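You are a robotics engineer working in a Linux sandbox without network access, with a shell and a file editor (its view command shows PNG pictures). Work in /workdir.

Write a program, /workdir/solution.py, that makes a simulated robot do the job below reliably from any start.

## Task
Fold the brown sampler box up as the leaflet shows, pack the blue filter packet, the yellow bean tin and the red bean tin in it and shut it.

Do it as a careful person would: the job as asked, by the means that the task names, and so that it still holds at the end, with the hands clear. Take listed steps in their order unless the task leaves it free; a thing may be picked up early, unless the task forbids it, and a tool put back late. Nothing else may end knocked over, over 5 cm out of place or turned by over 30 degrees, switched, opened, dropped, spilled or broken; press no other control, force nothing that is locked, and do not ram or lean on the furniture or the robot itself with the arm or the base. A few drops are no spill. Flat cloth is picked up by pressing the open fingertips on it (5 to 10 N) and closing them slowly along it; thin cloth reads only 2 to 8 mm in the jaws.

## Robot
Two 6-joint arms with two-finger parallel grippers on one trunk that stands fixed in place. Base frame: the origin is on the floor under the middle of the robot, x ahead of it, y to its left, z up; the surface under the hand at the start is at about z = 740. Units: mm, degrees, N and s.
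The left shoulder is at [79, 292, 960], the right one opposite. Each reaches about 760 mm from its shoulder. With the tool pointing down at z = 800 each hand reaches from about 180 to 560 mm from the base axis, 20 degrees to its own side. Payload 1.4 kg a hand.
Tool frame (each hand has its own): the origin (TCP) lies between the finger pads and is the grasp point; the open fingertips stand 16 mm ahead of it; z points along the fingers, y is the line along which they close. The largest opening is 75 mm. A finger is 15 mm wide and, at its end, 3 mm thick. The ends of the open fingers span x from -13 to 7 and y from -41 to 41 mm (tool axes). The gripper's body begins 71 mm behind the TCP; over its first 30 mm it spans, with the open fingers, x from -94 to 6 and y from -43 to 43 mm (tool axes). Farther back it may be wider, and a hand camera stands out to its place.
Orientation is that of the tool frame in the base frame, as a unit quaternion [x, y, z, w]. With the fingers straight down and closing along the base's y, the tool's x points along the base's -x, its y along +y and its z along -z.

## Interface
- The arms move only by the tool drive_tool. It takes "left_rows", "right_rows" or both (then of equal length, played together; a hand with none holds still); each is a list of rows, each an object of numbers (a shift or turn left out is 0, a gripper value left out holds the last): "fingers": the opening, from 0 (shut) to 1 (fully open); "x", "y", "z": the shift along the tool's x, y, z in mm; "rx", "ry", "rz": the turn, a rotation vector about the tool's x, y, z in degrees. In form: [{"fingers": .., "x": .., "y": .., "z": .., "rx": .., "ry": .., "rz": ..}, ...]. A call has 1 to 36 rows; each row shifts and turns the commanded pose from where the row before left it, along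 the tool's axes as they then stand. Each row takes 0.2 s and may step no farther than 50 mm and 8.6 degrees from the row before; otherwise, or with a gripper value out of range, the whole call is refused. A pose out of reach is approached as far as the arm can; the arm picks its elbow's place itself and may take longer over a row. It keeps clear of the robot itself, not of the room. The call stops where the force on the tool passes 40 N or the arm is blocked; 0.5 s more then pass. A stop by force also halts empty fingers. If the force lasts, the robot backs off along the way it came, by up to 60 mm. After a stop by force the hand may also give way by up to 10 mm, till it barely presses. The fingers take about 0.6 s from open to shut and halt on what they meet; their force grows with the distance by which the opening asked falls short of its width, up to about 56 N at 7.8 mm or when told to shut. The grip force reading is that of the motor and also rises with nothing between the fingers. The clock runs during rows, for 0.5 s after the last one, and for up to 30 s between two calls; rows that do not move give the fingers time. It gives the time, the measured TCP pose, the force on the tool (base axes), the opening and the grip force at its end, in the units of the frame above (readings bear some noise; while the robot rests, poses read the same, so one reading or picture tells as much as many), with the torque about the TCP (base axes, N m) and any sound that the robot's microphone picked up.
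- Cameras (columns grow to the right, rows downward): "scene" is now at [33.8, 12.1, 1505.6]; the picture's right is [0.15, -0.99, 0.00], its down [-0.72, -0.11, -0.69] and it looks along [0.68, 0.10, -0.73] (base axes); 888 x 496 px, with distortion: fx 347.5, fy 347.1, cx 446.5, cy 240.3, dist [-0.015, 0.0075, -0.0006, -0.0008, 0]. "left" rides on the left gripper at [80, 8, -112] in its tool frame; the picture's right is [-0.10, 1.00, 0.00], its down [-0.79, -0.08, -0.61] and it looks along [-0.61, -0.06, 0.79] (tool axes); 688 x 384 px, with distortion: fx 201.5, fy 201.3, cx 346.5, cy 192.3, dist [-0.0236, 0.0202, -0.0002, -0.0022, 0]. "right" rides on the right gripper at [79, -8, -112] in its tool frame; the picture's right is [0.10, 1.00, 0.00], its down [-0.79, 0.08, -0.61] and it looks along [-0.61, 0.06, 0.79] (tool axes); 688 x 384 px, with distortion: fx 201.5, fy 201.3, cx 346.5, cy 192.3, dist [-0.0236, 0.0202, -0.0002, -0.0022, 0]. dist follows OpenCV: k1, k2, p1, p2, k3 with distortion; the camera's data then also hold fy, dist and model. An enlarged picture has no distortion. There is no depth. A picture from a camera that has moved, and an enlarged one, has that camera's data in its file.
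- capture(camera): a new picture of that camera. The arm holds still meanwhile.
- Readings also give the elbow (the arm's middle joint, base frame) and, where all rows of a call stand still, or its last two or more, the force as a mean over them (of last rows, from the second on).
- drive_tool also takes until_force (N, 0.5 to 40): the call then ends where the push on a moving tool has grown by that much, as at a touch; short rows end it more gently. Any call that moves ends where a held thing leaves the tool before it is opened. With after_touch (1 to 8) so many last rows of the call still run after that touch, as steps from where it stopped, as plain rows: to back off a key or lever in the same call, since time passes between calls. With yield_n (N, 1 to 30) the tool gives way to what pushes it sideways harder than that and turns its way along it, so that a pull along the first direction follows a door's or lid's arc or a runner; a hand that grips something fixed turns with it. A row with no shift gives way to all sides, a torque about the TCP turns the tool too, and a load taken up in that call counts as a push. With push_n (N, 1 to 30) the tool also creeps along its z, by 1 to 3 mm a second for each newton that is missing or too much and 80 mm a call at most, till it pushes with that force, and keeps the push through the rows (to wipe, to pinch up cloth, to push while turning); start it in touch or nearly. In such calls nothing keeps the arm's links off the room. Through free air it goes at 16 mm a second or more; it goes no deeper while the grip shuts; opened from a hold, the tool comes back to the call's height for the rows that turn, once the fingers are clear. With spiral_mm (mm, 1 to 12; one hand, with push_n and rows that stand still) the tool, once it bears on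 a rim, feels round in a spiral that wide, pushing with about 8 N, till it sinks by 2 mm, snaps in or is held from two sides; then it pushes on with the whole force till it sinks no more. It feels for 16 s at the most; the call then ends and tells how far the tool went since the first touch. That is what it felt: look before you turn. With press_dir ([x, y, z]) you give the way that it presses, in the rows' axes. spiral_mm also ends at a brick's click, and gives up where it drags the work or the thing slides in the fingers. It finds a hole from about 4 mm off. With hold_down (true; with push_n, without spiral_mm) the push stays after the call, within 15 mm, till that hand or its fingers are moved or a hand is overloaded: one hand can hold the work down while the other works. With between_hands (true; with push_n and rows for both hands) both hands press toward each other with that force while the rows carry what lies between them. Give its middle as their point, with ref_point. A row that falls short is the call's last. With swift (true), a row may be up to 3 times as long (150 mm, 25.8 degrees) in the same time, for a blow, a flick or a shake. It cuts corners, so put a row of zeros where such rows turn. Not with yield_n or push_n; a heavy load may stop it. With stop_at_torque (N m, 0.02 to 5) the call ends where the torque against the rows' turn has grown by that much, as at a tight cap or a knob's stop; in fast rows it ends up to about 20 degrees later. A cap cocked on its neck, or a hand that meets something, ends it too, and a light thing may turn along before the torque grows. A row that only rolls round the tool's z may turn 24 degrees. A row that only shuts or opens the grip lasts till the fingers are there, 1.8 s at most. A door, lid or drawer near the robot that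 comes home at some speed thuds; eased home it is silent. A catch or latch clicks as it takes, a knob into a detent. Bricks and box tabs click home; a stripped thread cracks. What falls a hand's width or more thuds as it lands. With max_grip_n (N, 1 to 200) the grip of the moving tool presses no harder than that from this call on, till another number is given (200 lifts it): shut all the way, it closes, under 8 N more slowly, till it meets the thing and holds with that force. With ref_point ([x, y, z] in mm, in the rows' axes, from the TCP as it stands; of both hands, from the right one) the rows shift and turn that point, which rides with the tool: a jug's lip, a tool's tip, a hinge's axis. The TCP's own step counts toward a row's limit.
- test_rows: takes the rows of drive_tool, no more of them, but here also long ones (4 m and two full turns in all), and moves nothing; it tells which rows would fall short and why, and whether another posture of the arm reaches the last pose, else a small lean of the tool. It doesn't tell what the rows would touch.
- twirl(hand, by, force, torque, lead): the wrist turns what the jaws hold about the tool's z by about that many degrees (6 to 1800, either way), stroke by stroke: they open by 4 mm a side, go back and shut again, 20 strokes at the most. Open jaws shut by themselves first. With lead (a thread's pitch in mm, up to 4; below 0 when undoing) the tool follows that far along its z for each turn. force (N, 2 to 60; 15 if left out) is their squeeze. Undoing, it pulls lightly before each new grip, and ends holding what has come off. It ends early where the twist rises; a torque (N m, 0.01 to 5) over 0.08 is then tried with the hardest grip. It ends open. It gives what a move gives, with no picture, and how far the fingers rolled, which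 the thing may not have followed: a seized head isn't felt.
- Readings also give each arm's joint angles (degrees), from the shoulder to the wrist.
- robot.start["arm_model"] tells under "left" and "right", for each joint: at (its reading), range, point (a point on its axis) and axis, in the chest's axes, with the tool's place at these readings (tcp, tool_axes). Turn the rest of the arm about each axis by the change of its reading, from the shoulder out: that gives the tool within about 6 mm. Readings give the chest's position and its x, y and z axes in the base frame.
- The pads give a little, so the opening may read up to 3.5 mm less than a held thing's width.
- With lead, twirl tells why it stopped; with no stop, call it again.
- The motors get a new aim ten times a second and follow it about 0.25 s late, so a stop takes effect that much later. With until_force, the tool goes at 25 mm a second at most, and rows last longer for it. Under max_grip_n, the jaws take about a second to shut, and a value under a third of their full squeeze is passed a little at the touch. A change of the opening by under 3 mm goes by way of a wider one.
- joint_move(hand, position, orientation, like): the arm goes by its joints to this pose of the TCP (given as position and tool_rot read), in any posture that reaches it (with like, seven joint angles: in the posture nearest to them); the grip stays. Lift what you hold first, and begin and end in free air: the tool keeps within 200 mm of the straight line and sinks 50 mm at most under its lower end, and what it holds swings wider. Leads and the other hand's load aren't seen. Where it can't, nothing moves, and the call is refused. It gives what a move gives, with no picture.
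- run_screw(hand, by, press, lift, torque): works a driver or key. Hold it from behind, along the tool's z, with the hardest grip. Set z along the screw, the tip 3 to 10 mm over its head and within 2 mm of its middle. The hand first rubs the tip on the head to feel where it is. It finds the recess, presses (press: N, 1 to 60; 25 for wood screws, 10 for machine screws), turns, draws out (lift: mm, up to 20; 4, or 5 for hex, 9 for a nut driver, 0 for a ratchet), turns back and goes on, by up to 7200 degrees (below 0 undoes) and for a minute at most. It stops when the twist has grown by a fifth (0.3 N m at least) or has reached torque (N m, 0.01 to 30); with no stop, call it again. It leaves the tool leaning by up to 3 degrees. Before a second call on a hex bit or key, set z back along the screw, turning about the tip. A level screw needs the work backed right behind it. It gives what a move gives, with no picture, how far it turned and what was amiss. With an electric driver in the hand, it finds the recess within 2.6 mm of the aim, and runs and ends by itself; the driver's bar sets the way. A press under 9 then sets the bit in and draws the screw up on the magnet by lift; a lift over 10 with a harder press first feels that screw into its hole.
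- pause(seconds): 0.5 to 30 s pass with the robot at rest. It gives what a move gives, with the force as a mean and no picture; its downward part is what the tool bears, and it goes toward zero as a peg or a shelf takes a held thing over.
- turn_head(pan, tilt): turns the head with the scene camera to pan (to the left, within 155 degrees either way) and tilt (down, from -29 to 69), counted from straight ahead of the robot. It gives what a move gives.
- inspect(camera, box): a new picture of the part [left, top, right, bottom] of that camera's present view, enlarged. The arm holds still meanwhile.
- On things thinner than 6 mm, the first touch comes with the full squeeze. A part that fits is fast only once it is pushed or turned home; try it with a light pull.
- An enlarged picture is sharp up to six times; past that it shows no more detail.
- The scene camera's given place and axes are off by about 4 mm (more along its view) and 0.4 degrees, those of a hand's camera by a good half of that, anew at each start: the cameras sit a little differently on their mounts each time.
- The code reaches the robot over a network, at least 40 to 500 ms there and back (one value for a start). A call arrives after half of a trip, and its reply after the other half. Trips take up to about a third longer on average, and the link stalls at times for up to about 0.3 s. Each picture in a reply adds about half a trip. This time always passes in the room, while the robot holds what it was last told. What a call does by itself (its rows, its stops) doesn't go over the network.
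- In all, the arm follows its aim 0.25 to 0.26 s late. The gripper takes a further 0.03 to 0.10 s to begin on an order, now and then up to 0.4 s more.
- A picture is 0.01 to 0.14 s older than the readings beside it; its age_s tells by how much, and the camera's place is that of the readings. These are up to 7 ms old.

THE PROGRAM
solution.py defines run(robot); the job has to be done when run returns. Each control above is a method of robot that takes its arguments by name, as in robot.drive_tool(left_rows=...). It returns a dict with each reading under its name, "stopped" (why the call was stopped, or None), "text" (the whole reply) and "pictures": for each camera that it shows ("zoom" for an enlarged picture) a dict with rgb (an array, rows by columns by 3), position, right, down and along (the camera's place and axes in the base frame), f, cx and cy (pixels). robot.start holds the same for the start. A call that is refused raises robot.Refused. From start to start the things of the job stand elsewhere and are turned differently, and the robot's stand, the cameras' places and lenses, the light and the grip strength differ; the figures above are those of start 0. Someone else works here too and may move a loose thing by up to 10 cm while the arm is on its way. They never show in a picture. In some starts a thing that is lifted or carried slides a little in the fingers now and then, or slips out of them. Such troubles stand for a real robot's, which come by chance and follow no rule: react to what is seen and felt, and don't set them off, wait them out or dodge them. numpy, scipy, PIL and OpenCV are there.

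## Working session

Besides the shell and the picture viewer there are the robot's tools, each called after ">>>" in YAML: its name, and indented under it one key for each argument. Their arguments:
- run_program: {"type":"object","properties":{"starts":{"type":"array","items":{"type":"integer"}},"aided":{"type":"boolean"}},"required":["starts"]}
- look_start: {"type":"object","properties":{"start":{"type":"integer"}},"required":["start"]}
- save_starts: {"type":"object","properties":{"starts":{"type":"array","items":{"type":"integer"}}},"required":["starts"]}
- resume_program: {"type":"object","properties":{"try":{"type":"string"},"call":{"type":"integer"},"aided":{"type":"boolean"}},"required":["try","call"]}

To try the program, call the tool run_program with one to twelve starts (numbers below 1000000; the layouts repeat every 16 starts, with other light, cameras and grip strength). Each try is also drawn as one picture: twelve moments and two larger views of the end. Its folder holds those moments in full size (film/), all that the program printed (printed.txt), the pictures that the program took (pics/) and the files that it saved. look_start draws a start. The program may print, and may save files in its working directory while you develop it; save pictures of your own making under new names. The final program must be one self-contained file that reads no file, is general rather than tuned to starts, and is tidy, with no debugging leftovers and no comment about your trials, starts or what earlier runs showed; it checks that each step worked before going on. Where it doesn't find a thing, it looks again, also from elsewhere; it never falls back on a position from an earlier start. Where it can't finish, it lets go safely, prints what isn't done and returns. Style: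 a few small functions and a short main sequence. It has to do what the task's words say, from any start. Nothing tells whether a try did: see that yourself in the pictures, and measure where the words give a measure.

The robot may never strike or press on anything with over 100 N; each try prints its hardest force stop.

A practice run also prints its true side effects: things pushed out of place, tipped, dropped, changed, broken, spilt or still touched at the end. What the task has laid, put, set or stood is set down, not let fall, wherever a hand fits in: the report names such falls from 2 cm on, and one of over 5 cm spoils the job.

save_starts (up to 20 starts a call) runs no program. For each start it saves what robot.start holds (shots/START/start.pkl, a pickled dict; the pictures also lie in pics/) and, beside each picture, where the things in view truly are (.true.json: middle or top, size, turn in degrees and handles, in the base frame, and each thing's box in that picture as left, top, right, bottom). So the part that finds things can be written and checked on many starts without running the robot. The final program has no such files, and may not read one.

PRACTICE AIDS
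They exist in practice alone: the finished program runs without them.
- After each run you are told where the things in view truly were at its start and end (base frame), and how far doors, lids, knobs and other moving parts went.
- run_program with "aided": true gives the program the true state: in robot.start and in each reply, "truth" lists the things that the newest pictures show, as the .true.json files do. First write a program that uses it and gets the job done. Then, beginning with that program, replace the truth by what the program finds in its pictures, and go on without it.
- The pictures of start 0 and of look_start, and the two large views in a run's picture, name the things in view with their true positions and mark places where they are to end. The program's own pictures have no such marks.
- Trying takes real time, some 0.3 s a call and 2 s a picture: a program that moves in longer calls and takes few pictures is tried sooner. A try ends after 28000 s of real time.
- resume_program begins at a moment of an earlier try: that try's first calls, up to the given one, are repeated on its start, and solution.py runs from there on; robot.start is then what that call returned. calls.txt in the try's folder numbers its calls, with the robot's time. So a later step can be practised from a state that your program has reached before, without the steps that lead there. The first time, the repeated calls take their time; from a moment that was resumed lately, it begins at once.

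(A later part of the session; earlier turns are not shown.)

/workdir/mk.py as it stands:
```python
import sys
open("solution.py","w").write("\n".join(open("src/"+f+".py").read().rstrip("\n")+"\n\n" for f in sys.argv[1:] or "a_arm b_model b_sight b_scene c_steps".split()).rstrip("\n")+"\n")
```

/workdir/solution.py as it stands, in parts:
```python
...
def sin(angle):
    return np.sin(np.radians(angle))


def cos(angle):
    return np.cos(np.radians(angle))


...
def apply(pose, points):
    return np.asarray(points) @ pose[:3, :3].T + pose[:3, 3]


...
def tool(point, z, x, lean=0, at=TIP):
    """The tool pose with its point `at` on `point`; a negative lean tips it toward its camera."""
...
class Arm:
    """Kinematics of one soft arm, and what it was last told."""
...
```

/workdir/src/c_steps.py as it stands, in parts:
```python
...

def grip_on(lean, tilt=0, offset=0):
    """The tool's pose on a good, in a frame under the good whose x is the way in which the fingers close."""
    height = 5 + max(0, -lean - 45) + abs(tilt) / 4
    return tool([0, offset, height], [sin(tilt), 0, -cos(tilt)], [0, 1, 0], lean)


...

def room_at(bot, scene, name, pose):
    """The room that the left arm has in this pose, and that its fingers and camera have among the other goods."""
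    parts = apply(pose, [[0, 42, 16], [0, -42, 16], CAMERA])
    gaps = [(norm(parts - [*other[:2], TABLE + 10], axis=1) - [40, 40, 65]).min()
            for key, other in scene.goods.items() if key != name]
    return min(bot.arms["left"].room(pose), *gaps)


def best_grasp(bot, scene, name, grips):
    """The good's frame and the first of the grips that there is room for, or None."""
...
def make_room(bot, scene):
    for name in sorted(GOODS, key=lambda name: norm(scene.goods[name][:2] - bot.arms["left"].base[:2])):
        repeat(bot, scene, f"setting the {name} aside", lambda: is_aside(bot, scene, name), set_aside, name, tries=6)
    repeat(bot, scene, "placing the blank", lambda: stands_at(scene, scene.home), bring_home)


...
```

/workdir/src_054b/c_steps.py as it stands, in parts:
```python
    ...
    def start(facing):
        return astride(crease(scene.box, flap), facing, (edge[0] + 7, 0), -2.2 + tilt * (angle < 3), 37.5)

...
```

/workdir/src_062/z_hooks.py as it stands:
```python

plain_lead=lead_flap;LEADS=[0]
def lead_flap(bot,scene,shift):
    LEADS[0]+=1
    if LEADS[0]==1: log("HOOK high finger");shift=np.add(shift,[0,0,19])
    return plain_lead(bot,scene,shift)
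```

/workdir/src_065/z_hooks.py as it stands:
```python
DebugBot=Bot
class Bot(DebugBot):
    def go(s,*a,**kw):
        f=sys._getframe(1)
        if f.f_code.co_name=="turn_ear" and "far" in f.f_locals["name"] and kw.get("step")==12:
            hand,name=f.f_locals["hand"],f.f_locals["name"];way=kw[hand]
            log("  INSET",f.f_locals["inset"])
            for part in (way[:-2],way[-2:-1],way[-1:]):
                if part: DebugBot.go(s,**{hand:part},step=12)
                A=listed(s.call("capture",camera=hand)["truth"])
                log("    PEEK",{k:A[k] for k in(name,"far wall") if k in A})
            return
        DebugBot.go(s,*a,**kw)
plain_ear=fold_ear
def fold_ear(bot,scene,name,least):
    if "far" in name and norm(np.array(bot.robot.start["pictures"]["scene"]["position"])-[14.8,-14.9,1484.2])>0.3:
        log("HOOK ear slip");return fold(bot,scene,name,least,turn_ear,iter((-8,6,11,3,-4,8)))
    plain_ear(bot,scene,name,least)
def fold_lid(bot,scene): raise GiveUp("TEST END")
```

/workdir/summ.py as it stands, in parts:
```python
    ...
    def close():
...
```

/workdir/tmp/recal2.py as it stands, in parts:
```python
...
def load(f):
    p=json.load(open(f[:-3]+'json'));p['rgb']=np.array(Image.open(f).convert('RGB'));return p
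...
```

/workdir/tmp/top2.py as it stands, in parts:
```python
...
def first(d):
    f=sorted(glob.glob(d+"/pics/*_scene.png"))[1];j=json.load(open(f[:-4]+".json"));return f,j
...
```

```bash
cd /workdir; for s in 182 6 22 54 70 134; do echo "=== $s"; grep -E "STEP|HOOK|TROUBLE|GOOD.* 90 |GIVEUP|CAL left|\.pick:2[0-9]" runs/070_start$s/log.txt | sed -E 's/tip \[[^]]*\] e/e/' | cut -c1-150; done
```

```text
=== 182
31 CAL left [ -0.7  -0.3   0.7  -1.8  -0.8   1.4 -13.8   2.6  -0.8   1.6   1.1  -2.4   0.1  -0.1  -0. ] 0.57
58 STEP setting the yellow bean tin aside 0 t 78 real 136 cpu 9
58 HOOK pick yellow bean tin new dip 0 tip [0. 0. 5.] z [ 0.  -3.7 -9.3] yaw 0
61   GOOD yel True 90 [253.1  93.9   0. ] err [ 0.2 -1.8] 0 z 750
63   GOOD yel True 90 [252.1  92.9   0. ] err [-0.8 -2.8] 0 z 750
64    .pick:20 l e [-0.6  1.1  1.6] 0.4 F [0 1 2] w 75.1 g 0.1
65    .pick:22 l e [-0.3  0.6  1.3] 0.1 F [ 0 -1  0] w 52.6 g 19.5
66    .pick:24 l e [ 1.  -0.4 -0.8] 0.2 F [ 0  0 -3] w 52.6 g 19.0
70   GOOD yel True 90 [318.9 276.5   0. ] err [-4.   1.8] 0 z 750
70 STEP setting the red bean tin aside 0 t 94 real 161 cpu 10
70 HOOK pick red bean tin new dip 45 tip [0. 0. 5.] z [ 0.  -6.4 -7.7] yaw 60
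74   GOOD red True 90 [646.6  84.9   0. ] err [-1.3  2.3] -0 z 750
76   GOOD red True 90 [646.9  85.7   0. ] err [-1.  3.] -0 z 750
77    .pick:20 l e [-0.9  0.2  2.3] 0.3 F [-4  1  1] w 75.1 g 0.1
78    .pick:22 l e [-0.8  0.4 -0.1] 0.2 F [-6  2  0] w 52.9 g 18.7
79    .pick:24 l e [ 1.1  1.1 -0.1] 0.1 F [ 8 -2 -2] w 52.9 g 18.6
81 TROUBLE the red bean tin is not in the fingers
87 STEP setting the red bean tin aside 1 t 115 real 194 cpu 10
87 HOOK pick red bean tin new dip 0 tip [0. 0. 5.] z [ 0.  -3.7 -9.3] yaw 90
90   GOOD red True 90 [512.2 193.8   0. ] err [-2.7  2.1] -0 z 750
92   GOOD red True 90 [512.5 194.5   0. ] err [-2.4  2.8] -0 z 750
93    .pick:20 l e [ 0.4 -1.2  0.9] 0.2 F [0 0 2] w 75.0 g 0.0
94    .pick:22 l e [ 0.3 -0.5  0.9] 0.2 F [-1  0  1] w 53.0 g 19.5
95    .pick:24 l e [-0.5 -1.1 -2.7] 0.2 F [-1  0 -2] w 53.0 g 19.3
99   GOOD red True 90 [408.3 276.9   0. ] err [-3.5  1.2] -0 z 750
99 STEP setting the blue filter packet aside 0 t 130 real 215 cpu 11
104 STEP setting the blue filter packet aside 1 t 139 real 228 cpu 11
104 HOOK pick blue filter packet old dip 0 tip [ 0.  0. 12.] z [ 0.9 -7.7 -6.4] yaw 3
107   GOOD blu True 90 [604.  -6.   1.] err [0.1 7.3] -1 z 749
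109   GOOD blu True 90 [604.   8.   9.] err [ 0.1 21.3] 7 z 749
110    .pick:20 l e [-1.9 -1.7  1.6] 0.3 F [0 0 1] w 74.9 g 0.1
112    .pick:22 l e [-0.6 -3.   0.5] 0.8 F [-4  0  1] w 0.2 g 0.0
114    .pick:24 l e [-1.1 -0.8 -2.2] 0.6 F [-5  1 -1] w 0.2 g 0.1
114 TROUBLE the blue filter packet is not in the fingers
120 STEP setting the blue filter packet aside 2 t 156 real 257 cpu 12
125 STEP setting the blue filter packet aside 3 t 165 real 268 cpu 12
125 HOOK pick blue filter packet new dip 59 tip [0. 0. 7.] z [ 0.5 -7.2 -6.9] yaw 8
128   GOOD blu True 90 [592.  -9.   9.] err [ 0.1 11.3] 0 z 749
130   GOOD blu True 90 [592.  -9.  11.] err [ 0.1 11.3] 2 z 749
131    .pick:20 l e [-1.4  1.   2.8] 0.2 F [-1  0  2] w 74.5 g 0.0
133    .pick:22 l e [2.4 0.8 4.9] 0.7 F [ 7 -2  1] w 51.1 g 18.6
135    .pick:24 l e [-2.9 -0.8 -2.1] 0.4 F [-4  1 -1] w 51.1 g 18.8
139   GOOD blu True 90 [500. 276.   7.] err [-5.9 10.3] -1 z 749
139 STEP placing the blank 0 t 184 real 295 cpu 12
=== 6
31 CAL left [-0.3 -0.1 -0.3 -1.1 -0.9  1.2  3.8  3.  -3.8  3.5 -0.1 -2.8  0.1 -0.2 -0. ] 0.57
58 STEP setting the yellow bean tin aside 0 t 91 real 153 cpu 10
58 HOOK pick yellow bean tin new dip 0 tip [0. 0. 5.] z [ 0.  -3.7 -9.3] yaw 0
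61   GOOD yel True 90 [269.   89.9   0. ] err [ 2.2 -0.7] 0 z 750
63   GOOD yel True 90 [269.1  89.    0. ] err [ 2.3 -1.6] 0 z 750
64    .pick:20 l e [-0.1  0.2  0.7] 0.4 F [0 0 2] w 75.0 g 0.0
65    .pick:22 l e [ 0.4 -0.2  0.4] 0.1 F [-1  1  1] w 52.7 g 19.3
66    .pick:24 l e [-1.   0.3 -1.4] 0.2 F [ 0  0 -3] w 52.7 g 19.3
70   GOOD yel True 90 [317. 277.   0.] err [1.2 4.4] 0 z 750
70 STEP setting the red bean tin aside 0 t 109 real 179 cpu 10
70 HOOK pick red bean tin new dip 45 tip [0. 0. 5.] z [ 0.  -6.4 -7.7] yaw 60
74   GOOD red True 90 [661.6  79.1   0. ] err [-0.2  1.5] -0 z 750
76   GOOD red True 90 [660.   79.6   0. ] err [-1.8  2. ] -0 z 750
77    .pick:20 l e [-2.1  0.1  1.1] 0.3 F [-5  1  2] w 75.1 g 0.2
78    .pick:22 l e [-0.7  0.3 -0.6] 0.4 F [2 1 0] w 0.0 g 13.7
79    .pick:24 l e [-0.9  0.5 -2. ] 0.2 F [-4  1 -1] w 0.0 g 14.2
79 TROUBLE the red bean tin is not in the fingers
85 STEP setting the red bean tin aside 1 t 130 real 211 cpu 11
85 HOOK pick red bean tin new dip 60 tip [0. 0. 6.] z [ 0.  -7.2 -6.9] yaw 90
88   GOOD red True 90 [685.9  66.8   0. ] err [0.1 1.2] -0 z 750
90   GOOD red True 90 [684.4  66.4   0. ] err [-1.4  0.8] -0 z 750
91    .pick:20 l e [-1.1 -0.3  1.5] 0.1 F [0 0 2] w 75.5 g 0.0
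92    .pick:22 l e [-1.2 -0.8 -0.7] 0.1 F [ 0 -1 -1] w 52.5 g 16.8
93    .pick:24 l e [-2.  -0.4 -5. ] 0.4 F [-3  1 -2] w 52.5 g 17.4
97   GOOD red True 90 [416.7 273.7   0. ] err [3.9 1.1] -0 z 750
97 STEP setting the blue filter packet aside 0 t 152 real 239 cpu 11
102 STEP setting the blue filter packet aside 1 t 162 real 251 cpu 12
102 HOOK pick blue filter packet new dip 66 tip [ 0. 18. 12.] z [ 0.9 -7.7 -6.4] yaw 2
105   GOOD blu True 90 [620.  -7.   4.] err [ 2.2 12.4] 0 z 749
107   GOOD blu True 90 [619.  -7.   4.] err [ 1.2 12.4] 0 z 749
108    .pick:20 l e [-2.2 -2.  -0.1] 0.4 F [-6  1  1] w 74.5 g 0.0
110    .pick:22 l e [-0.1 -2.2  1.7] 0.3 F [-6  1  1] w 0.0 g 14.6
112    .pick:24 l e [ 0.1 -0.3 -2.6] 0.3 F [-4  0  0] w 0.0 g 13.9
112 TROUBLE the blue filter packet is not in the fingers
118 STEP setting the blue filter packet aside 2 t 182 real 283 cpu 12
123 STEP setting the blue filter packet aside 3 t 193 real 298 cpu 12
123 HOOK pick blue filter packet new dip 59 tip [0. 0. 8.] z [ 1.  -7.2 -6.9] yaw -0
126   GOOD blu True 90 [597. -14.  -1.] err [0.2 8.4] -2 z 749
128   GOOD blu True 90 [597. -15.  -1.] err [0.2 7.4] -2 z 749
129    .pick:20 l e [0.5 0.3 1.8] 0.2 F [ 0 -1  2] w 74.4 g 0.1
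131    .pick:22 l e [ 0.2 -0.7  0.2] 0.1 F [ 2 -1  0] w 51.4 g 18.8
133    .pick:24 l e [ 1.8  0.4 -1. ] 0.2 F [ 9 -3 -1] w 51.4 g 18.9
137   GOOD blu True 90 [509. 278.  -1.] err [ 0.2 11.4] -1 z 749
137 STEP placing the blank 0 t 214 real 330 cpu 13
=== 22
31 CAL left [-0.6 -0.3  0.2 -1.4 -0.9  1.3 -7.3  5.6 -2.   2.4 -1.7 -3.4  0.2 -0.2 -0. ] 0.61
58 STEP setting the yellow bean tin aside 0 t 79 real 137 cpu 9
58 HOOK pick yellow bean tin new dip 0 tip [0. 0. 5.] z [ 0.  -3.7 -9.3] yaw 0
61   GOOD yel True 90 [260.  94.   0.] err [ 0.7 -2.8] 0 z 750
63   GOOD yel True 90 [259.  93.   0.] err [-0.3 -3.8] 0 z 750
64    .pick:20 l e [ 0.5 -0.5  1.3] 0.2 F [-1  1  1] w 75.1 g 0.0
65    .pick:22 l e [ 1.2 -0.8  1. ] 0.2 F [-1  1  5] w 52.9 g 19.5
66    .pick:24 l e [-0.3  0.1 -1.4] 0.1 F [ 0  1 -3] w 52.9 g 19.4
70   GOOD yel True 90 [318.9 279.5   0. ] err [-2.4  2.7] 0 z 750
70 STEP setting the red bean tin aside 0 t 95 real 161 cpu 9
70 HOOK pick red bean tin new dip 45 tip [0. 0. 5.] z [ 0.  -6.4 -7.7] yaw 60
74   GOOD red True 90 [652.6  86.    0. ] err [-1.7  2.3] -0 z 750
76   GOOD red True 90 [652.8  86.    0. ] err [-1.5  2.3] -0 z 750
77    .pick:20 l e [-2.4 -0.4 -1.1] 0.7 F [-8  1  1] w 74.8 g 0.0
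78    .pick:22 l e [-0.9  0.4 -1.3] 0.3 F [-8  2  1] w 53.0 g 19.9
79    .pick:24 l e [ 0.2  0.4 -2.4] 0.2 F [ 5 -2 -2] w 53.0 g 20.1
83   GOOD red True 90 [414.4 274.2   0. ] err [0.  0.5] -0 z 750
83 STEP setting the blue filter packet aside 0 t 114 real 192 cpu 10
88 STEP setting the blue filter packet aside 1 t 124 real 204 cpu 10
93 STEP setting the blue filter packet aside 2 t 132 real 216 cpu 10
93 HOOK pick blue filter packet new dip 60 tip [0. 0. 6.] z [ 0.  -7.2 -6.9] yaw 7
96   GOOD blu True 90 [577.  -6.   7.] err [-0.3  8.2] 0 z 749
98   GOOD blu True 90 [576.  -3.   8.] err [-1.3 11.2] 1 z 749
99    .pick:20 l e [-1.8 -1.2  3.1] 0.5 F [-6  1  2] w 75.1 g 0.0
101    .pick:22 l e [-0.2 -0.7  1.3] 0.4 F [-5  1  0] w 51.1 g 17.0
103    .pick:24 l e [-1.3  0.9 -2.4] 0.5 F [ 0  0 -2] w 51.1 g 17.5
107   GOOD blu True 90 [510. 277.   9.] err [-4.3 11.2] 1 z 749
107 STEP placing the blank 0 t 151 real 246 cpu 10
=== 54
31 CAL left [-0.5 -0.3  0.6 -1.9 -0.8  1.2  0.  -0.8 -1.1 -0.9  0.9 -4.3  0.  -0.2 -0. ] 0.62
58 STEP setting the yellow bean tin aside 0 t 84 real 140 cpu 9
58 HOOK pick yellow bean tin new dip 0 tip [0. 0. 5.] z [ 0.  -3.7 -9.3] yaw 0
61   GOOD yel True 90 [265.  88.   0.] err [ 0.4 -2.8] 0 z 750
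63   GOOD yel True 90 [264.  87.   0.] err [-0.6 -3.8] 0 z 750
64    .pick:20 l e [-0.1  0.3  0.5] 0.3 F [1 0 2] w 74.9 g 0.0
65    .pick:22 l e [-0.2  0.4 -0. ] 0.2 F [-1  0  0] w 52.7 g 18.4
66    .pick:24 l e [-0.5  0.3 -1.3] 0.3 F [ 1  0 -2] w 52.7 g 19.0
70   GOOD yel True 90 [317.7 277.1   0. ] err [-1.9  0.3] 0 z 750
70 STEP setting the red bean tin aside 0 t 102 real 167 cpu 10
70 HOOK pick red bean tin new dip 45 tip [0. 0. 5.] z [ 0.  -6.4 -7.7] yaw 60
74   GOOD red True 90 [659.5  79.    0. ] err [-0.1  1.2] -0 z 750
76   GOOD red True 90 [658.6  80.1   0. ] err [-1.   2.3] -0 z 750
77    .pick:20 l e [-0.9 -0.3  1.1] 0.3 F [-4  1  1] w 74.8 g 0.1
78    .pick:22 l e [-0.6 -0.5  0.2] 0.2 F [-5  2  0] w 52.5 g 18.8
79    .pick:24 l e [ 0.9 -1.3 -1.1] 0.1 F [ 8 -2 -2] w 52.5 g 18.5
83   GOOD red True 90 [416.2 273.9   0. ] err [-0.5  1.2] -0 z 750
83 STEP setting the blue filter packet aside 0 t 122 real 197 cpu 10
88 STEP setting the blue filter packet aside 1 t 131 real 208 cpu 10
88 HOOK pick blue filter packet new dip 67 tip [ 0.  0. 11.] z [ 0.4 -7.7 -6.4] yaw 11
91   GOOD blu True 90 [620. -12.  11.] err [1.4 9.2] 0 z 749
93   GOOD blu True 90 [619.  -7.   9.] err [ 0.4 14.2] -2 z 749
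94    .pick:20 l e [-1.8  0.1  0.3] 0.6 F [-9  1  3] w 75.0 g 0.1
96    .pick:22 l e [-0.3 -1.9  1.4] 0.5 F [-6  1  1] w 0.3 g 9.3
98    .pick:24 l e [-1.  -0.3 -2.2] 0.4 F [ 1 -1 -3] w 0.3 g 9.2
98 TROUBLE the blue filter packet is not in the fingers
104 STEP setting the blue filter packet aside 2 t 151 real 239 cpu 11
109 STEP setting the blue filter packet aside 3 t 160 real 252 cpu 11
109 HOOK pick blue filter packet new dip 68 tip [ 0.  0. 10.] z [ 0.  -7.7 -6.4] yaw 5
112   GOOD blu True 90 [594. -17.   8.] err [ 2.4 10.2] 0 z 749
114   GOOD blu True 90 [593. -14.   7.] err [ 1.4 13.2] -1 z 749
115    .pick:20 l e [-0.4  0.7  1.9] 0.5 F [-2  1  1] w 75.1 g 0.1
117    .pick:22 l e [0.2 0.2 0.2] 0.2 F [ 1  1 -1] w 50.9 g 15.9
119    .pick:24 l e [ 0.1  0.2 -3.4] 0.3 F [ 0  0 -2] w 50.9 g 15.6
123   GOOD blu True 90 [510. 273.   4.] err [-3.6 12.2] -3 z 749
123 STEP placing the blank 0 t 181 real 283 cpu 11
=== 70
31 CAL left [-0.3 -0.1 -0.3 -1.1 -0.9  0.9 -1.5  4.6 -4.   4.1  0.4 -3.8 -0.1 -0.2 -0. ] 0.55
58 STEP setting the yellow bean tin aside 0 t 74 real 129 cpu 9
58 HOOK pick yellow bean tin new dip 0 tip [0. 0. 5.] z [ 0.  -3.7 -9.3] yaw 0
61   GOOD yel True 90 [265.   90.1   0. ] err [ 2.5 -2.2] 0 z 750
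63   GOOD yel True 90 [264.9  89.    0. ] err [ 2.5 -3.3] 0 z 750
64    .pick:20 l e [0.3 0.4 2. ] 0.4 F [ 0 -1  1] w 75.0 g 0.0
65    .pick:22 l e [0.8 0.  1.3] 0.2 F [0 0 1] w 52.7 g 18.6
66    .pick:24 l e [-0.5 -0.1 -0.5] 0.1 F [ 1  0 -3] w 52.7 g 18.3
70   GOOD yel True 90 [317.8 273.7   0. ] err [0.4 1.4] 0 z 750
70 STEP setting the red bean tin aside 0 t 89 real 153 cpu 9
70 HOOK pick red bean tin new dip 45 tip [0. 0. 5.] z [ 0.  -6.4 -7.7] yaw 60
74   GOOD red True 90 [656.6  81.1   0. ] err [-0.8  1.7] -0 z 750
76   GOOD red True 90 [656.1  81.8   0. ] err [-1.4  2.5] -0 z 750
77    .pick:20 l e [-0.9 -0.4  1.8] 0.2 F [1 0 1] w 74.5 g 0.1
78    .pick:22 l e [-2.2 -0.4 -1.3] 0.2 F [3 0 0] w 0.1 g 16.7
79    .pick:24 l e [ 0.1 -0.2 -3.2] 0.1 F [-2  1 -2] w 0.1 g 16.7
79 TROUBLE the red bean tin is not in the fingers
85 STEP setting the red bean tin aside 1 t 107 real 182 cpu 10
85 HOOK pick red bean tin new dip 60 tip [0. 0. 6.] z [ 0.  -7.2 -6.9] yaw 45
88   GOOD red True 90 [680.1  67.6   0. ] err [-0.3  3.3] -0 z 750
90   GOOD red True 90 [678.4  68.8   0. ] err [-2.   4.5] -0 z 750
91    .pick:20 l e [-0.4 -0.5  2.4] 0.2 F [0 0 1] w 74.8 g 0.1
92    .pick:22 l e [-1.1  0.4 -2.9] 0.3 F [ 4 -1 -2] w 0.1 g 6.6
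93    .pick:24 l e [ 0.4  0.9 -4. ] 0.3 F [ 0 -1 -2] w 0.1 g 6.4
93 TROUBLE the red bean tin is not in the fingers
99 STEP setting the red bean tin aside 2 t 125 real 208 cpu 10
99 HOOK pick red bean tin new dip 67 tip [ 0.  4. 11.] z [-0.4 -7.7 -6.4] yaw 75
102   GOOD red True 90 [706.   41.4   0. ] err [-2.4  3.1] -0 z 750
104   GOOD red True 90 [706.   40.7   0. ] err [-2.4  2.4] -0 z 750
105    .pick:20 l e [-1.8 -0.5 -0.6] 0.5 F [-6  1  1] w 74.8 g 0.1
106    .pick:22 l e [ 2.8 -0.8  2.4] 0.9 F [ 5 -1  0] w 0.1 g 11.1
107    .pick:24 l e [ 0.2 -0.6 -3.9] 0.1 F [-5  1  0] w 0.1 g 11.5
107 TROUBLE the red bean tin is not in the fingers
113 STEP setting the red bean tin aside 3 t 142 real 236 cpu 11
118 STEP setting the red bean tin aside 4 t 151 real 247 cpu 11
118 HOOK pick red bean tin new dip 68 tip [ 0.  4. 10.] z [ 0.  -7.7 -6.4] yaw 90
121   GOOD red True 90 [668.6  -3.2   0. ] err [0.1 1.4] -0 z 750
123   GOOD red True 90 [669.   -2.6   0. ] err [0.6 2. ] -0 z 750
124    .pick:20 l e [-0.1  0.8  3.3] 0.4 F [ 0 -1  2] w 74.9 g 0.1
125    .pick:22 l e [0.2 0.2 1.1] 0.1 F [-5  2  0] w 0.0 g 11.2
126    .pick:24 l e [-0.1 -0.1 -2.5] 0.1 F [ 3 -2 -2] w 0.0 g 11.9
126 TROUBLE the red bean tin is not in the fingers
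132 STEP setting the red bean tin aside 5 t 169 real 275 cpu 12
137 GIVEUP setting the red bean tin aside
=== 134
31 CAL left [-0.5 -0.5  0.4 -1.4 -0.9  1.4  1.7  5.3 -3.7 -0.7  0.9 -2.5  0.  -0.3 -0. ] 0.52
58 STEP setting the yellow bean tin aside 0 t 76 real 132 cpu 9
58 HOOK pick yellow bean tin new dip 0 tip [0. 0. 5.] z [ 0.  -3.7 -9.3] yaw 0
61   GOOD yel True 90 [266.9  93.2   0. ] err [ 0.1 -2.8] 0 z 750
63   GOOD yel True 90 [265.9  91.1   0. ] err [-1.  -4.9] 0 z 750
64    .pick:20 l e [-1.  -0.2  0.9] 0.2 F [0 0 1] w 74.5 g 0.0
65    .pick:22 l e [-0.6 -0.1  0.3] 0.2 F [ 0  0 -1] w 52.9 g 19.8
66    .pick:24 l e [-0.6  0.2  0.1] 0.3 F [ 0 -1 -2] w 52.9 g 19.2
70   GOOD yel True 90 [317.7 278.1   0. ] err [-2.2  0.1] 0 z 750
70 STEP setting the red bean tin aside 0 t 91 real 156 cpu 10
70 HOOK pick red bean tin new dip 45 tip [0. 0. 5.] z [ 0.  -6.4 -7.7] yaw 60
74   GOOD red True 90 [661.5  85.    0. ] err [-0.4  2. ] -0 z 750
76   GOOD red True 90 [661.5  85.    0. ] err [-0.4  2. ] -0 z 750
77    .pick:20 l e [-0.9  0.1  1.2] 0.3 F [-3  0  1] w 74.8 g 0.2
78    .pick:22 l e [-1.1  0.5 -0.6] 0.3 F [-5  2  1] w 53.1 g 20.0
79    .pick:24 l e [-1.9 -1.1 -3.3] 0.7 F [ 0  0 -2] w 53.1 g 20.3
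83   GOOD red True 90 [412. 273.   0.] err [ 1.1 -1. ] -0 z 750
83 STEP setting the blue filter packet aside 0 t 110 real 184 cpu 10
88 STEP setting the blue filter packet aside 1 t 118 real 195 cpu 10
88 HOOK pick blue filter packet new dip 66 tip [ 0.  0. 12.] z [ 0.9 -7.7 -6.4] yaw 3
91   GOOD blu True 90 [617.  -5.   4.] err [2.1 9. ] -1 z 749
93   GOOD blu True 90 [616.  -2.   4.] err [ 1.1 12. ] -1 z 749
94    .pick:20 l e [-2.8 -1.3  0.3] 0.7 F [-7  1  2] w 75.0 g 0.1
96    .pick:22 l e [ 0.5 -2.1  1.2] 0.7 F [-1  0  0] w 0.0 g 10.5
98    .pick:24 l e [-1.2 -1.4 -3.1] 0.1 F [-3  1 -1] w 0.0 g 10.9
98 TROUBLE the blue filter packet is not in the fingers
104 STEP setting the blue filter packet aside 2 t 136 real 225 cpu 11
109 STEP setting the blue filter packet aside 3 t 144 real 235 cpu 11
109 HOOK pick blue filter packet new dip 67 tip [ 0.  0. 11.] z [ 0.4 -7.7 -6.4] yaw 2
112   GOOD blu True 90 [600.  -7.  -0.] err [2.1 9. ] -3 z 749
114   GOOD blu True 90 [599.  -4.   0.] err [ 1.1 12. ] -3 z 749
115    .pick:20 l e [-0.5 -0.9  3.1] 0.2 F [0 0 2] w 74.4 g 0.0
117    .pick:22 l e [ 0.1 -1.8  1.8] 0.4 F [ 3 -2  0] w 0.0 g 9.5
119    .pick:24 l e [-1.2  0.1 -0.4] 0.6 F [ 9 -3 -2] w 0.0 g 10.1
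119 TROUBLE the blue filter packet is not in the fingers
125 STEP setting the blue filter packet aside 4 t 162 real 263 cpu 11
130 STEP setting the blue filter packet aside 5 t 171 real 273 cpu 12
130 HOOK pick blue filter packet new dip 68 tip [ 0.  0. 10.] z [ 0.  -7.7 -6.4] yaw 2
133   GOOD blu True 90 [586. -12.   0.] err [1.1 9. ] -2 z 749
135   GOOD blu True 90 [586. -10.   3.] err [ 1.1 11. ] 1 z 749
136    .pick:20 l e [-1.2 -0.9  3.4] 0.6 F [1 0 1] w 74.3 g 0.0
138    .pick:22 l e [-0.9  0.1 -0.2] 0.1 F [-1  0  1] w 50.9 g 17.6
140    .pick:24 l e [-1.4  1.7 -2.1] 0.3 F [ 0 -1 -2] w 50.9 g 17.9
144   GOOD blu True 90 [498. 269.   0.] err [-5.9  8. ] -2 z 749
144 STEP placing the blank 0 t 189 real 302 cpu 12
```

```bash
cd /workdir && grep -vE "picture_from" runs/070_start70/log.txt | cut -c1-170 | tail -90
```

```text
58 HOOK pick yellow bean tin new dip 0 tip [0. 0. 5.] z [ 0.  -3.7 -9.3] yaw 0
60    .pick:12 l tip [-180.3  209.5   75.1] e [ 0.  -0.1  0.1] 0.3 F [-2  1  0] w 75.0 g 0.1
61   GOOD yel True 90 [265.   90.1   0. ] err [ 2.5 -2.2] 0 z 750
62    .pick:12 l tip [-177.7  207.    37.4] e [0.5 0.2 2.4] 0.3 F [0 0 2] w 75.0 g 0.1
63   GOOD yel True 90 [264.9  89.    0. ] err [ 2.5 -3.3] 0 z 750
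64    .pick:20 l tip [-177.9  206.1    7. ] e [0.3 0.4 2. ] 0.4 F [ 0 -1  1] w 75.0 g 0.0
65    .pick:22 l tip [-177.4  205.7    6.3] e [0.8 0.  1.3] 0.2 F [0 0 1] w 52.7 g 18.6
66    .pick:24 l tip [-178.6  205.6   34.5] e [-0.5 -0.1 -0.5] 0.1 F [ 1  0 -3] w 52.7 g 18.3
67    .put:4 l tip [-134.8  396.2   35.2] e [0.4 1.4 0.2] 0.8 F [-2 -1  0] w 52.7 g 18.7
68    .put:6 l tip [-135.9  396.2    6.6] e [-0.7  1.4  0.6] 0.4 F [-1  0  1] w 52.7 g 18.5
69    .release:3 l tip [-135.1  394.4   83.2] e [ 0.1 -0.4 -1.8] 0.3 F [ 0  1 -2] w 63.6 g 0.0
70   GOOD yel True 90 [317.8 273.7   0. ] err [0.4 1.4] 0 z 750
70 STEP setting the red bean tin aside 0 t 89 real 153 cpu 9
70 HOOK pick red bean tin new dip 45 tip [0. 0. 5.] z [ 0.  -6.4 -7.7] yaw 60
71    .pick:10 l tip [-135.8  394.8  118.2] e [-0.6 -0.  -1.9] 0.3 F [ 0  0 -1] w 63.6 g 0.1
73    .pick:12 l tip [215.5 219.3 121.4] e [-0.4 -0.8  1.4] 0.2 F [ 2 -1  0] w 74.5 g 0.0
74   GOOD red True 90 [656.6  81.1   0. ] err [-0.8  1.7] -0 z 750
75    .pick:12 l tip [213.  223.2  82.1] e [-0.2  0.2  2.1] 0.1 F [ 5 -2  2] w 74.5 g 0.0
76   GOOD red True 90 [656.1  81.8   0. ] err [-1.4  2.5] -0 z 750
77    .pick:20 l tip [211.8 223.3   6.8] e [-0.9 -0.4  1.8] 0.2 F [1 0 1] w 74.5 g 0.1
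78    .pick:22 l tip [210.4 223.3   3.7] e [-2.2 -0.4 -1.3] 0.2 F [3 0 0] w 0.1 g 16.7
79    .pick:24 l tip [212.8 223.5  31.8] e [ 0.1 -0.2 -3.2] 0.1 F [-2  1 -2] w 0.1 g 16.7
79 TROUBLE the red bean tin is not in the fingers
80    .withdraw:8 l tip [197.2 231.3  96.2] e [ 1.8 -1.  -1.7] 0.5 F [1 0 0] w 0.1 g 15.8
81    .park:3 l tip [195.9 232.6 108.5] e [ 0.5  0.3 -1.5] 0.4 F [ 0  0 -2] w 0.1 g 16.4
84   SEE  | q 0.86 true  | [ 429.4 -127.7] -4 moved [0. 0. 0.] err [ 0. -0.  0.]
85   GOOD blu True 330 [650. -15.  -3.] err [ 2.6 -0.3] 0 z 749
85   GOOD yel True 330 [319. 272.   0.] err [ 1.6 -0.3] 0 z 750
85   GOOD red True 330 [682.  64.   0.] err [ 1.6 -0.3] -0 z 750
85 STEP setting the red bean tin aside 1 t 107 real 182 cpu 10
85 HOOK pick red bean tin new dip 60 tip [0. 0. 6.] z [ 0.  -7.2 -6.9] yaw 45
87    .pick:12 l tip [239.3 207.9 134. ] e [-0.4  0.3 -2.3] 3.7 F [ 7 -2  0] w 74.8 g 0.0
88   GOOD red True 90 [680.1  67.6   0. ] err [-0.3  3.3] -0 z 750
89    .pick:12 l tip [237.3 210.2  96.8] e [-0.3 -0.8  0.4] 0.9 F [-9  2  1] w 74.8 g 0.1
90   GOOD red True 90 [678.4  68.8   0. ] err [-2.   4.5] -0 z 750
91    .pick:20 l tip [235.4 211.7   8.4] e [-0.4 -0.5  2.4] 0.2 F [0 0 1] w 74.8 g 0.1
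92    .pick:22 l tip [234.6 212.5   3.1] e [-1.1  0.4 -2.9] 0.3 F [ 4 -1 -2] w 0.1 g 6.6
93    .pick:24 l tip [236.1 213.   32. ] e [ 0.4  0.9 -4. ] 0.3 F [ 0 -1 -2] w 0.1 g 6.4
93 TROUBLE the red bean tin is not in the fingers
94    .withdraw:8 l tip [220.3 227.1  94.6] e [ 0.7  0.7 -2.3] 0.3 F [ 4 -1 -1] w 0.1 g 7.2
95    .park:3 l tip [219.3 227.9 106.4] e [-0.2  1.5 -3.6] 0.3 F [ 4 -2 -2] w 0.1 g 7.0
98   SEE  | q 0.86 true  | [ 429.4 -127.7] -4 moved [-0.  0. -0.] err [0. 0. 0.]
99   GOOD blu True 330 [650. -15.  -3.] err [ 2.6 -0.3] 0 z 749
99   GOOD yel True 330 [319. 272.   0.] err [ 1.6 -0.3] 0 z 750
99   GOOD red True 330 [710.  37.   0.] err [ 1.6 -1.3] -0 z 750
99 STEP setting the red bean tin aside 2 t 125 real 208 cpu 10
99 HOOK pick red bean tin new dip 67 tip [ 0.  4. 11.] z [-0.4 -7.7 -6.4] yaw 75
101    .pick:12 l tip [265.3 183.4 145.9] e [-0.1  0.1 -1.6] 4.1 F [-1  1  0] w 74.8 g 0.1
102   GOOD red True 90 [706.   41.4   0. ] err [-2.4  3.1] -0 z 750
103    .pick:12 l tip [260.5 186.7 108.3] e [-0.7 -0.7  0.8] 1.0 F [-7  2  0] w 74.8 g 0.0
104   GOOD red True 90 [706.   40.7   0. ] err [-2.4  2.4] -0 z 750
105    .pick:20 l tip [259.4 186.2  10.4] e [-1.8 -0.5 -0.6] 0.5 F [-6  1  1] w 74.8 g 0.1
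106    .pick:22 l tip [264.  185.9  13.4] e [ 2.8 -0.8  2.4] 0.9 F [ 5 -1  0] w 0.1 g 11.1
107    .pick:24 l tip [261.4 186.   37.1] e [ 0.2 -0.6 -3.9] 0.1 F [-5  1  0] w 0.1 g 11.5
107 TROUBLE the red bean tin is not in the fingers
108    .withdraw:8 l tip [241.  191.1 100.2] e [ 2.  -1.3 -0. ] 0.7 F [ 5 -2 -1] w 0.1 g 11.3
109    .park:3 l tip [239.7 191.4 107.5] e [ 0.8 -1.1 -2.5] 0.4 F [-2  1 -1] w 0.1 g 11.5
112   SEE  | q 0.87 true  | [ 429.4 -127.7] -4 moved [ 0. -0.  0.] err [ 0. -0.  0.]
113   GOOD blu True 330 [650. -15.  -5.] err [ 2.6 -0.3] -2 z 749
113   GOOD yel True 330 [319. 272.   0.] err [ 1.6 -0.3] 0 z 750
113   GOOD red True 330 [712.  16.   0.] err [ 1.6 -1.3] -0 z 750
113 STEP setting the red bean tin aside 3 t 142 real 236 cpu 11
115    .draw_nearer:13 l tip [260.2 154.9  62.1] e [ 0.5  0.8 -4.9] 0.6 F [ 1  0 -2] w 0.1 g 11.4
116    .park:3 l tip [261.1 153.3 105.9] e [ 1.3 -0.8 -4.1] 1.8 F [-3  1 -2] w 0.1 g 11.5
118   GOOD blu True 330 [622. -28.  11.] err [ 2.6 -0.3] -1 z 749
118   GOOD yel True 330 [319. 272.   0.] err [ 1.6 -0.3] 0 z 750
118   GOOD red True 330 [670.  -5.   0.] err [ 1.6 -0.3] -0 z 750
118 STEP setting the red bean tin aside 4 t 151 real 247 cpu 11
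118 HOOK pick red bean tin new dip 68 tip [ 0.  4. 10.] z [ 0.  -7.7 -6.4] yaw 90
120    .pick:12 l tip [226.3 137.8 144.5] e [-1.9  0.1 -3. ] 4.7 F [ 0  0 -1] w 74.9 g 0.0
121   GOOD red True 90 [668.6  -3.2   0. ] err [0.1 1.4] -0 z 750
122    .pick:12 l tip [226.3 138.7 109.9] e [-0.3 -0.6  2.4] 2.2 F [ 2 -1  0] w 74.9 g 0.1
123   GOOD red True 90 [669.   -2.6   0. ] err [0.6 2. ] -0 z 750
124    .pick:20 l tip [226.9 140.8  13.3] e [-0.1  0.8  3.3] 0.4 F [ 0 -1  2] w 74.9 g 0.1
125    .pick:22 l tip [227.2 140.2  11.1] e [0.2 0.2 1.1] 0.1 F [-5  2  0] w 0.0 g 11.2
126    .pick:24 l tip [226.9 139.9  37.5] e [-0.1 -0.1 -2.5] 0.1 F [ 3 -2 -2] w 0.0 g 11.9
126 TROUBLE the red bean tin is not in the fingers
127    .withdraw:8 l tip [206.8 138.3  98.5] e [ 2.6 -0.2 -0.8] 0.4 F [ 8 -4 -1] w 0.0 g 11.9
128    .park:3 l tip [204.6 138.3 106.6] e [ 0.5 -0.2 -3.4] 0.3 F [ 2  0 -1] w 0.0 g 11.9
131   SEE  | q 0.87 true  | [ 429.4 -127.7] -4 moved [ 0. -0.  0.] err [ 0.  -0.   0.1]
132   GOOD blu True 330 [621. -29.  11.] err [ 1.6 -1.3] -1 z 749
132   GOOD yel True 330 [319. 272.   0.] err [ 1.6 -0.3] 0 z 750
132   GOOD red True 330 [694.  -4.   0.] err [ 1.6 -1.3] -0 z 750
132 STEP setting the red bean tin aside 5 t 169 real 275 cpu 12
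134    .draw_nearer:13 l tip [242.6 132.8  64.2] e [-0.2 -0.6 -2.8] 0.2 F [ 6 -3 -2] w 0.0 g 11.9
135    .park:3 l tip [244.2 132.7 108.9] e [ 1.4 -0.7 -1.1] 2.4 F [ 8 -3  0] w 0.0 g 12.4
137   GOOD blu True 330 [601. -39.  -3.] err [ 1.6 -0.3] -3 z 749
137   GOOD yel True 330 [319. 272.   0.] err [ 1.6 -0.3] 0 z 750
137   GOOD red True 330 [654. -30.   0.] err [ 1.6 -1.3] -0 z 750
137 GIVEUP setting the red bean tin aside
```

```bash
cd /workdir && grep -E "STEP setting|TROUBLE|GOOD (red|blu).* 90 " runs/068_start6/log.txt | head -20 | cut -c1-120; python3 - <<'E'
p='src/c_steps.py';s=open(p).read()
old=s[s.index('def grip_on('):s.index('def room_at(')]
new='''def grip_on(lean, tilt=0, beyond=0):
    """The tool's pose on a good, in a frame under the good whose x is the way in which the fingers close."""
    height = 5 + max(0, -lean - 45) + abs(tilt) / 4
    return tool([0, -beyond, height], [sin(tilt), 0, -cos(tilt)], [0, 1, 0], lean)


PLAIN_GRIP = grip_on(-22)  # the wedge-shaped fingers stand evenly about their tips


def all_grips(name):
    """Ways to take a good that lies very near or very far, the plainest first.

    Leaning fingers reach beyond a tin's middle, so that they do not squeeze it out.
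    """
    choices = product((-22, -32, -40, -46, -5, 10, 25), (0, -4, 4, -8, 8))
    return [grip_on(lean, tilt, ("tin" in name) * max(0, -22 - lean) / 3)
            for lean, tilt in sorted(choices, key=lambda choice: abs(choice[0] + 22) + 3 * abs(choice[1]))]


'''
s=s.replace(old,new)
s=s.replace('set_aside, name, tries=6)','set_aside, name, tries=9)')
open(p,'w').write(s)
E
python3 mk.py && cp solution.py tmp/new.py && cp solution_clean_069.py tmp/old.py && cat > tmp/grips.py <<'E'
import sys,glob,json,pickle,types,numpy as np
sys.path.insert(0,'tmp');import old,new
np.set_printoptions(precision=0,suppress=True)
seen={}
for d in sorted(glob.glob('shots/*'),key=lambda d:int(d.split('/')[1])):
    n=int(d.split('/')[1])
    for f in glob.glob(d+'/**/*.true.json',recursive=True):
        t=json.load(open(f)); t=t if isinstance(t,list) else next(v for v in t.values() if isinstance(v,list))
        for o in t:
            if o['name'] in new.GOODS: seen.setdefault(n%16,{})[o['name']]=np.r_[(o.get('centre') or o.get('middle'))[:2],o.get('yaw',0)]
st=pickle.load(open(glob.glob('shots/*/start.pkl')[0],'rb'))
for L in sorted(seen):
    out=[]
    for name,g in seen[L].items():
        r=[]
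        for m in(old,new):
            arm=m.Arm('left',st);arm.error[:6]=[-.4,-.3,.2,-1.4,-.9,1.2]
            b=m.best_grasp(types.SimpleNamespace(arms={'left':arm}),types.SimpleNamespace(goods=seen[L]),name,m.all_grips(name))
            r.append('None' if b is None else '%.0f/%s'%(np.degrees(np.arcsin(b[1][1,2])),m.apply(b[1],m.TIP)[1:]))
        if not r[0].startswith('-22/[0. 5') : out.append(f"{name[:3]} {g} {r[0]} -> {r[1]}")
    print(L,len(seen[L]),' | '.join(out))
E
python3 tmp/grips.py
```

```text
58 STEP setting the yellow bean tin aside 0 t 92 real 149 cpu 11
70 STEP setting the red bean tin aside 0 t 110 real 175 cpu 12
73   GOOD red True 90 [661.6  78.8   0. ] err [-0.2  1.2] -0 z 750
75   GOOD red True 90 [658.9  79.1   0. ] err [-2.9  1.5] -0 z 750
82   GOOD red True 90 [416.3 270.5   0. ] err [1.5 2.9] -0 z 750
82 STEP setting the blue filter packet aside 0 t 130 real 197 cpu 12
87 STEP setting the blue filter packet aside 1 t 139 real 206 cpu 12
92 STEP setting the blue filter packet aside 2 t 149 real 215 cpu 13
95   GOOD blu True 90 [600. -12.  12.] err [-2.8 10.4] 1 z 749
97   GOOD blu True 90 [599.  -7.  12.] err [-3.8 15.4] 1 z 749
104   GOOD blu True 90 [510. 272.  11.] err [-2.8 11.4] -1 z 749
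0 3 red [701.  77. -99.] -46/[0. 6.] -> -46/[-8.  8.]
1 3 red [ 712.  174. -141.] -40/[4. 5.] -> -46/[-8.  6.]
2 3 blu [563.  48. -23.] -22/[0. 7.] -> -22/[0. 7.]
3 3 
4 3 blu [604. 277.   0.] -22/[0. 6.] -> -22/[0. 6.]
5 3 
6 3 blu [647. -15.  -3.] None -> None | red [ 657.   79. -140.] -40/[0. 5.] -> -40/[-6.  5.]
7 3 
8 3 blu [680. 117.  70.] -40/[0. 5.] -> -40/[0. 5.]
9 3 blu [ 227.  332. -118.] 25/[0. 5.] -> 25/[0. 5.] | red [225. 161.  45.] -22/[0. 7.] -> -22/[0. 7.]
10 3 yel [235. 114.  67.] -22/[0. 6.] -> -22/[0. 6.]
11 3 blu [741. 184. 130.] None -> None | red [ 691.  287. -110.] -32/[4. 5.] -> -40/[-6.  5.]
12 3 
13 3 red [625. 106.  63.] -32/[0. 5.] -> -32/[-3.  5.]
14 3 blu [635.  81.  16.] -32/[0. 7.] -> -32/[0. 7.]
15 3 
```

```bash
cd /workdir && sed -i '/not MOCK: bot.call("capture"/d; s/^    old = .*/    old = False/' src/z_hooks.py && python3 mk.py a_arm b_model b_sight b_scene c_steps z_debug z_hooks && timeout 120 python3 mock.py 9 | tail -3
```

```text
START 9
Not done: TEST END, and all that comes after it
  t 126 calls 90
```

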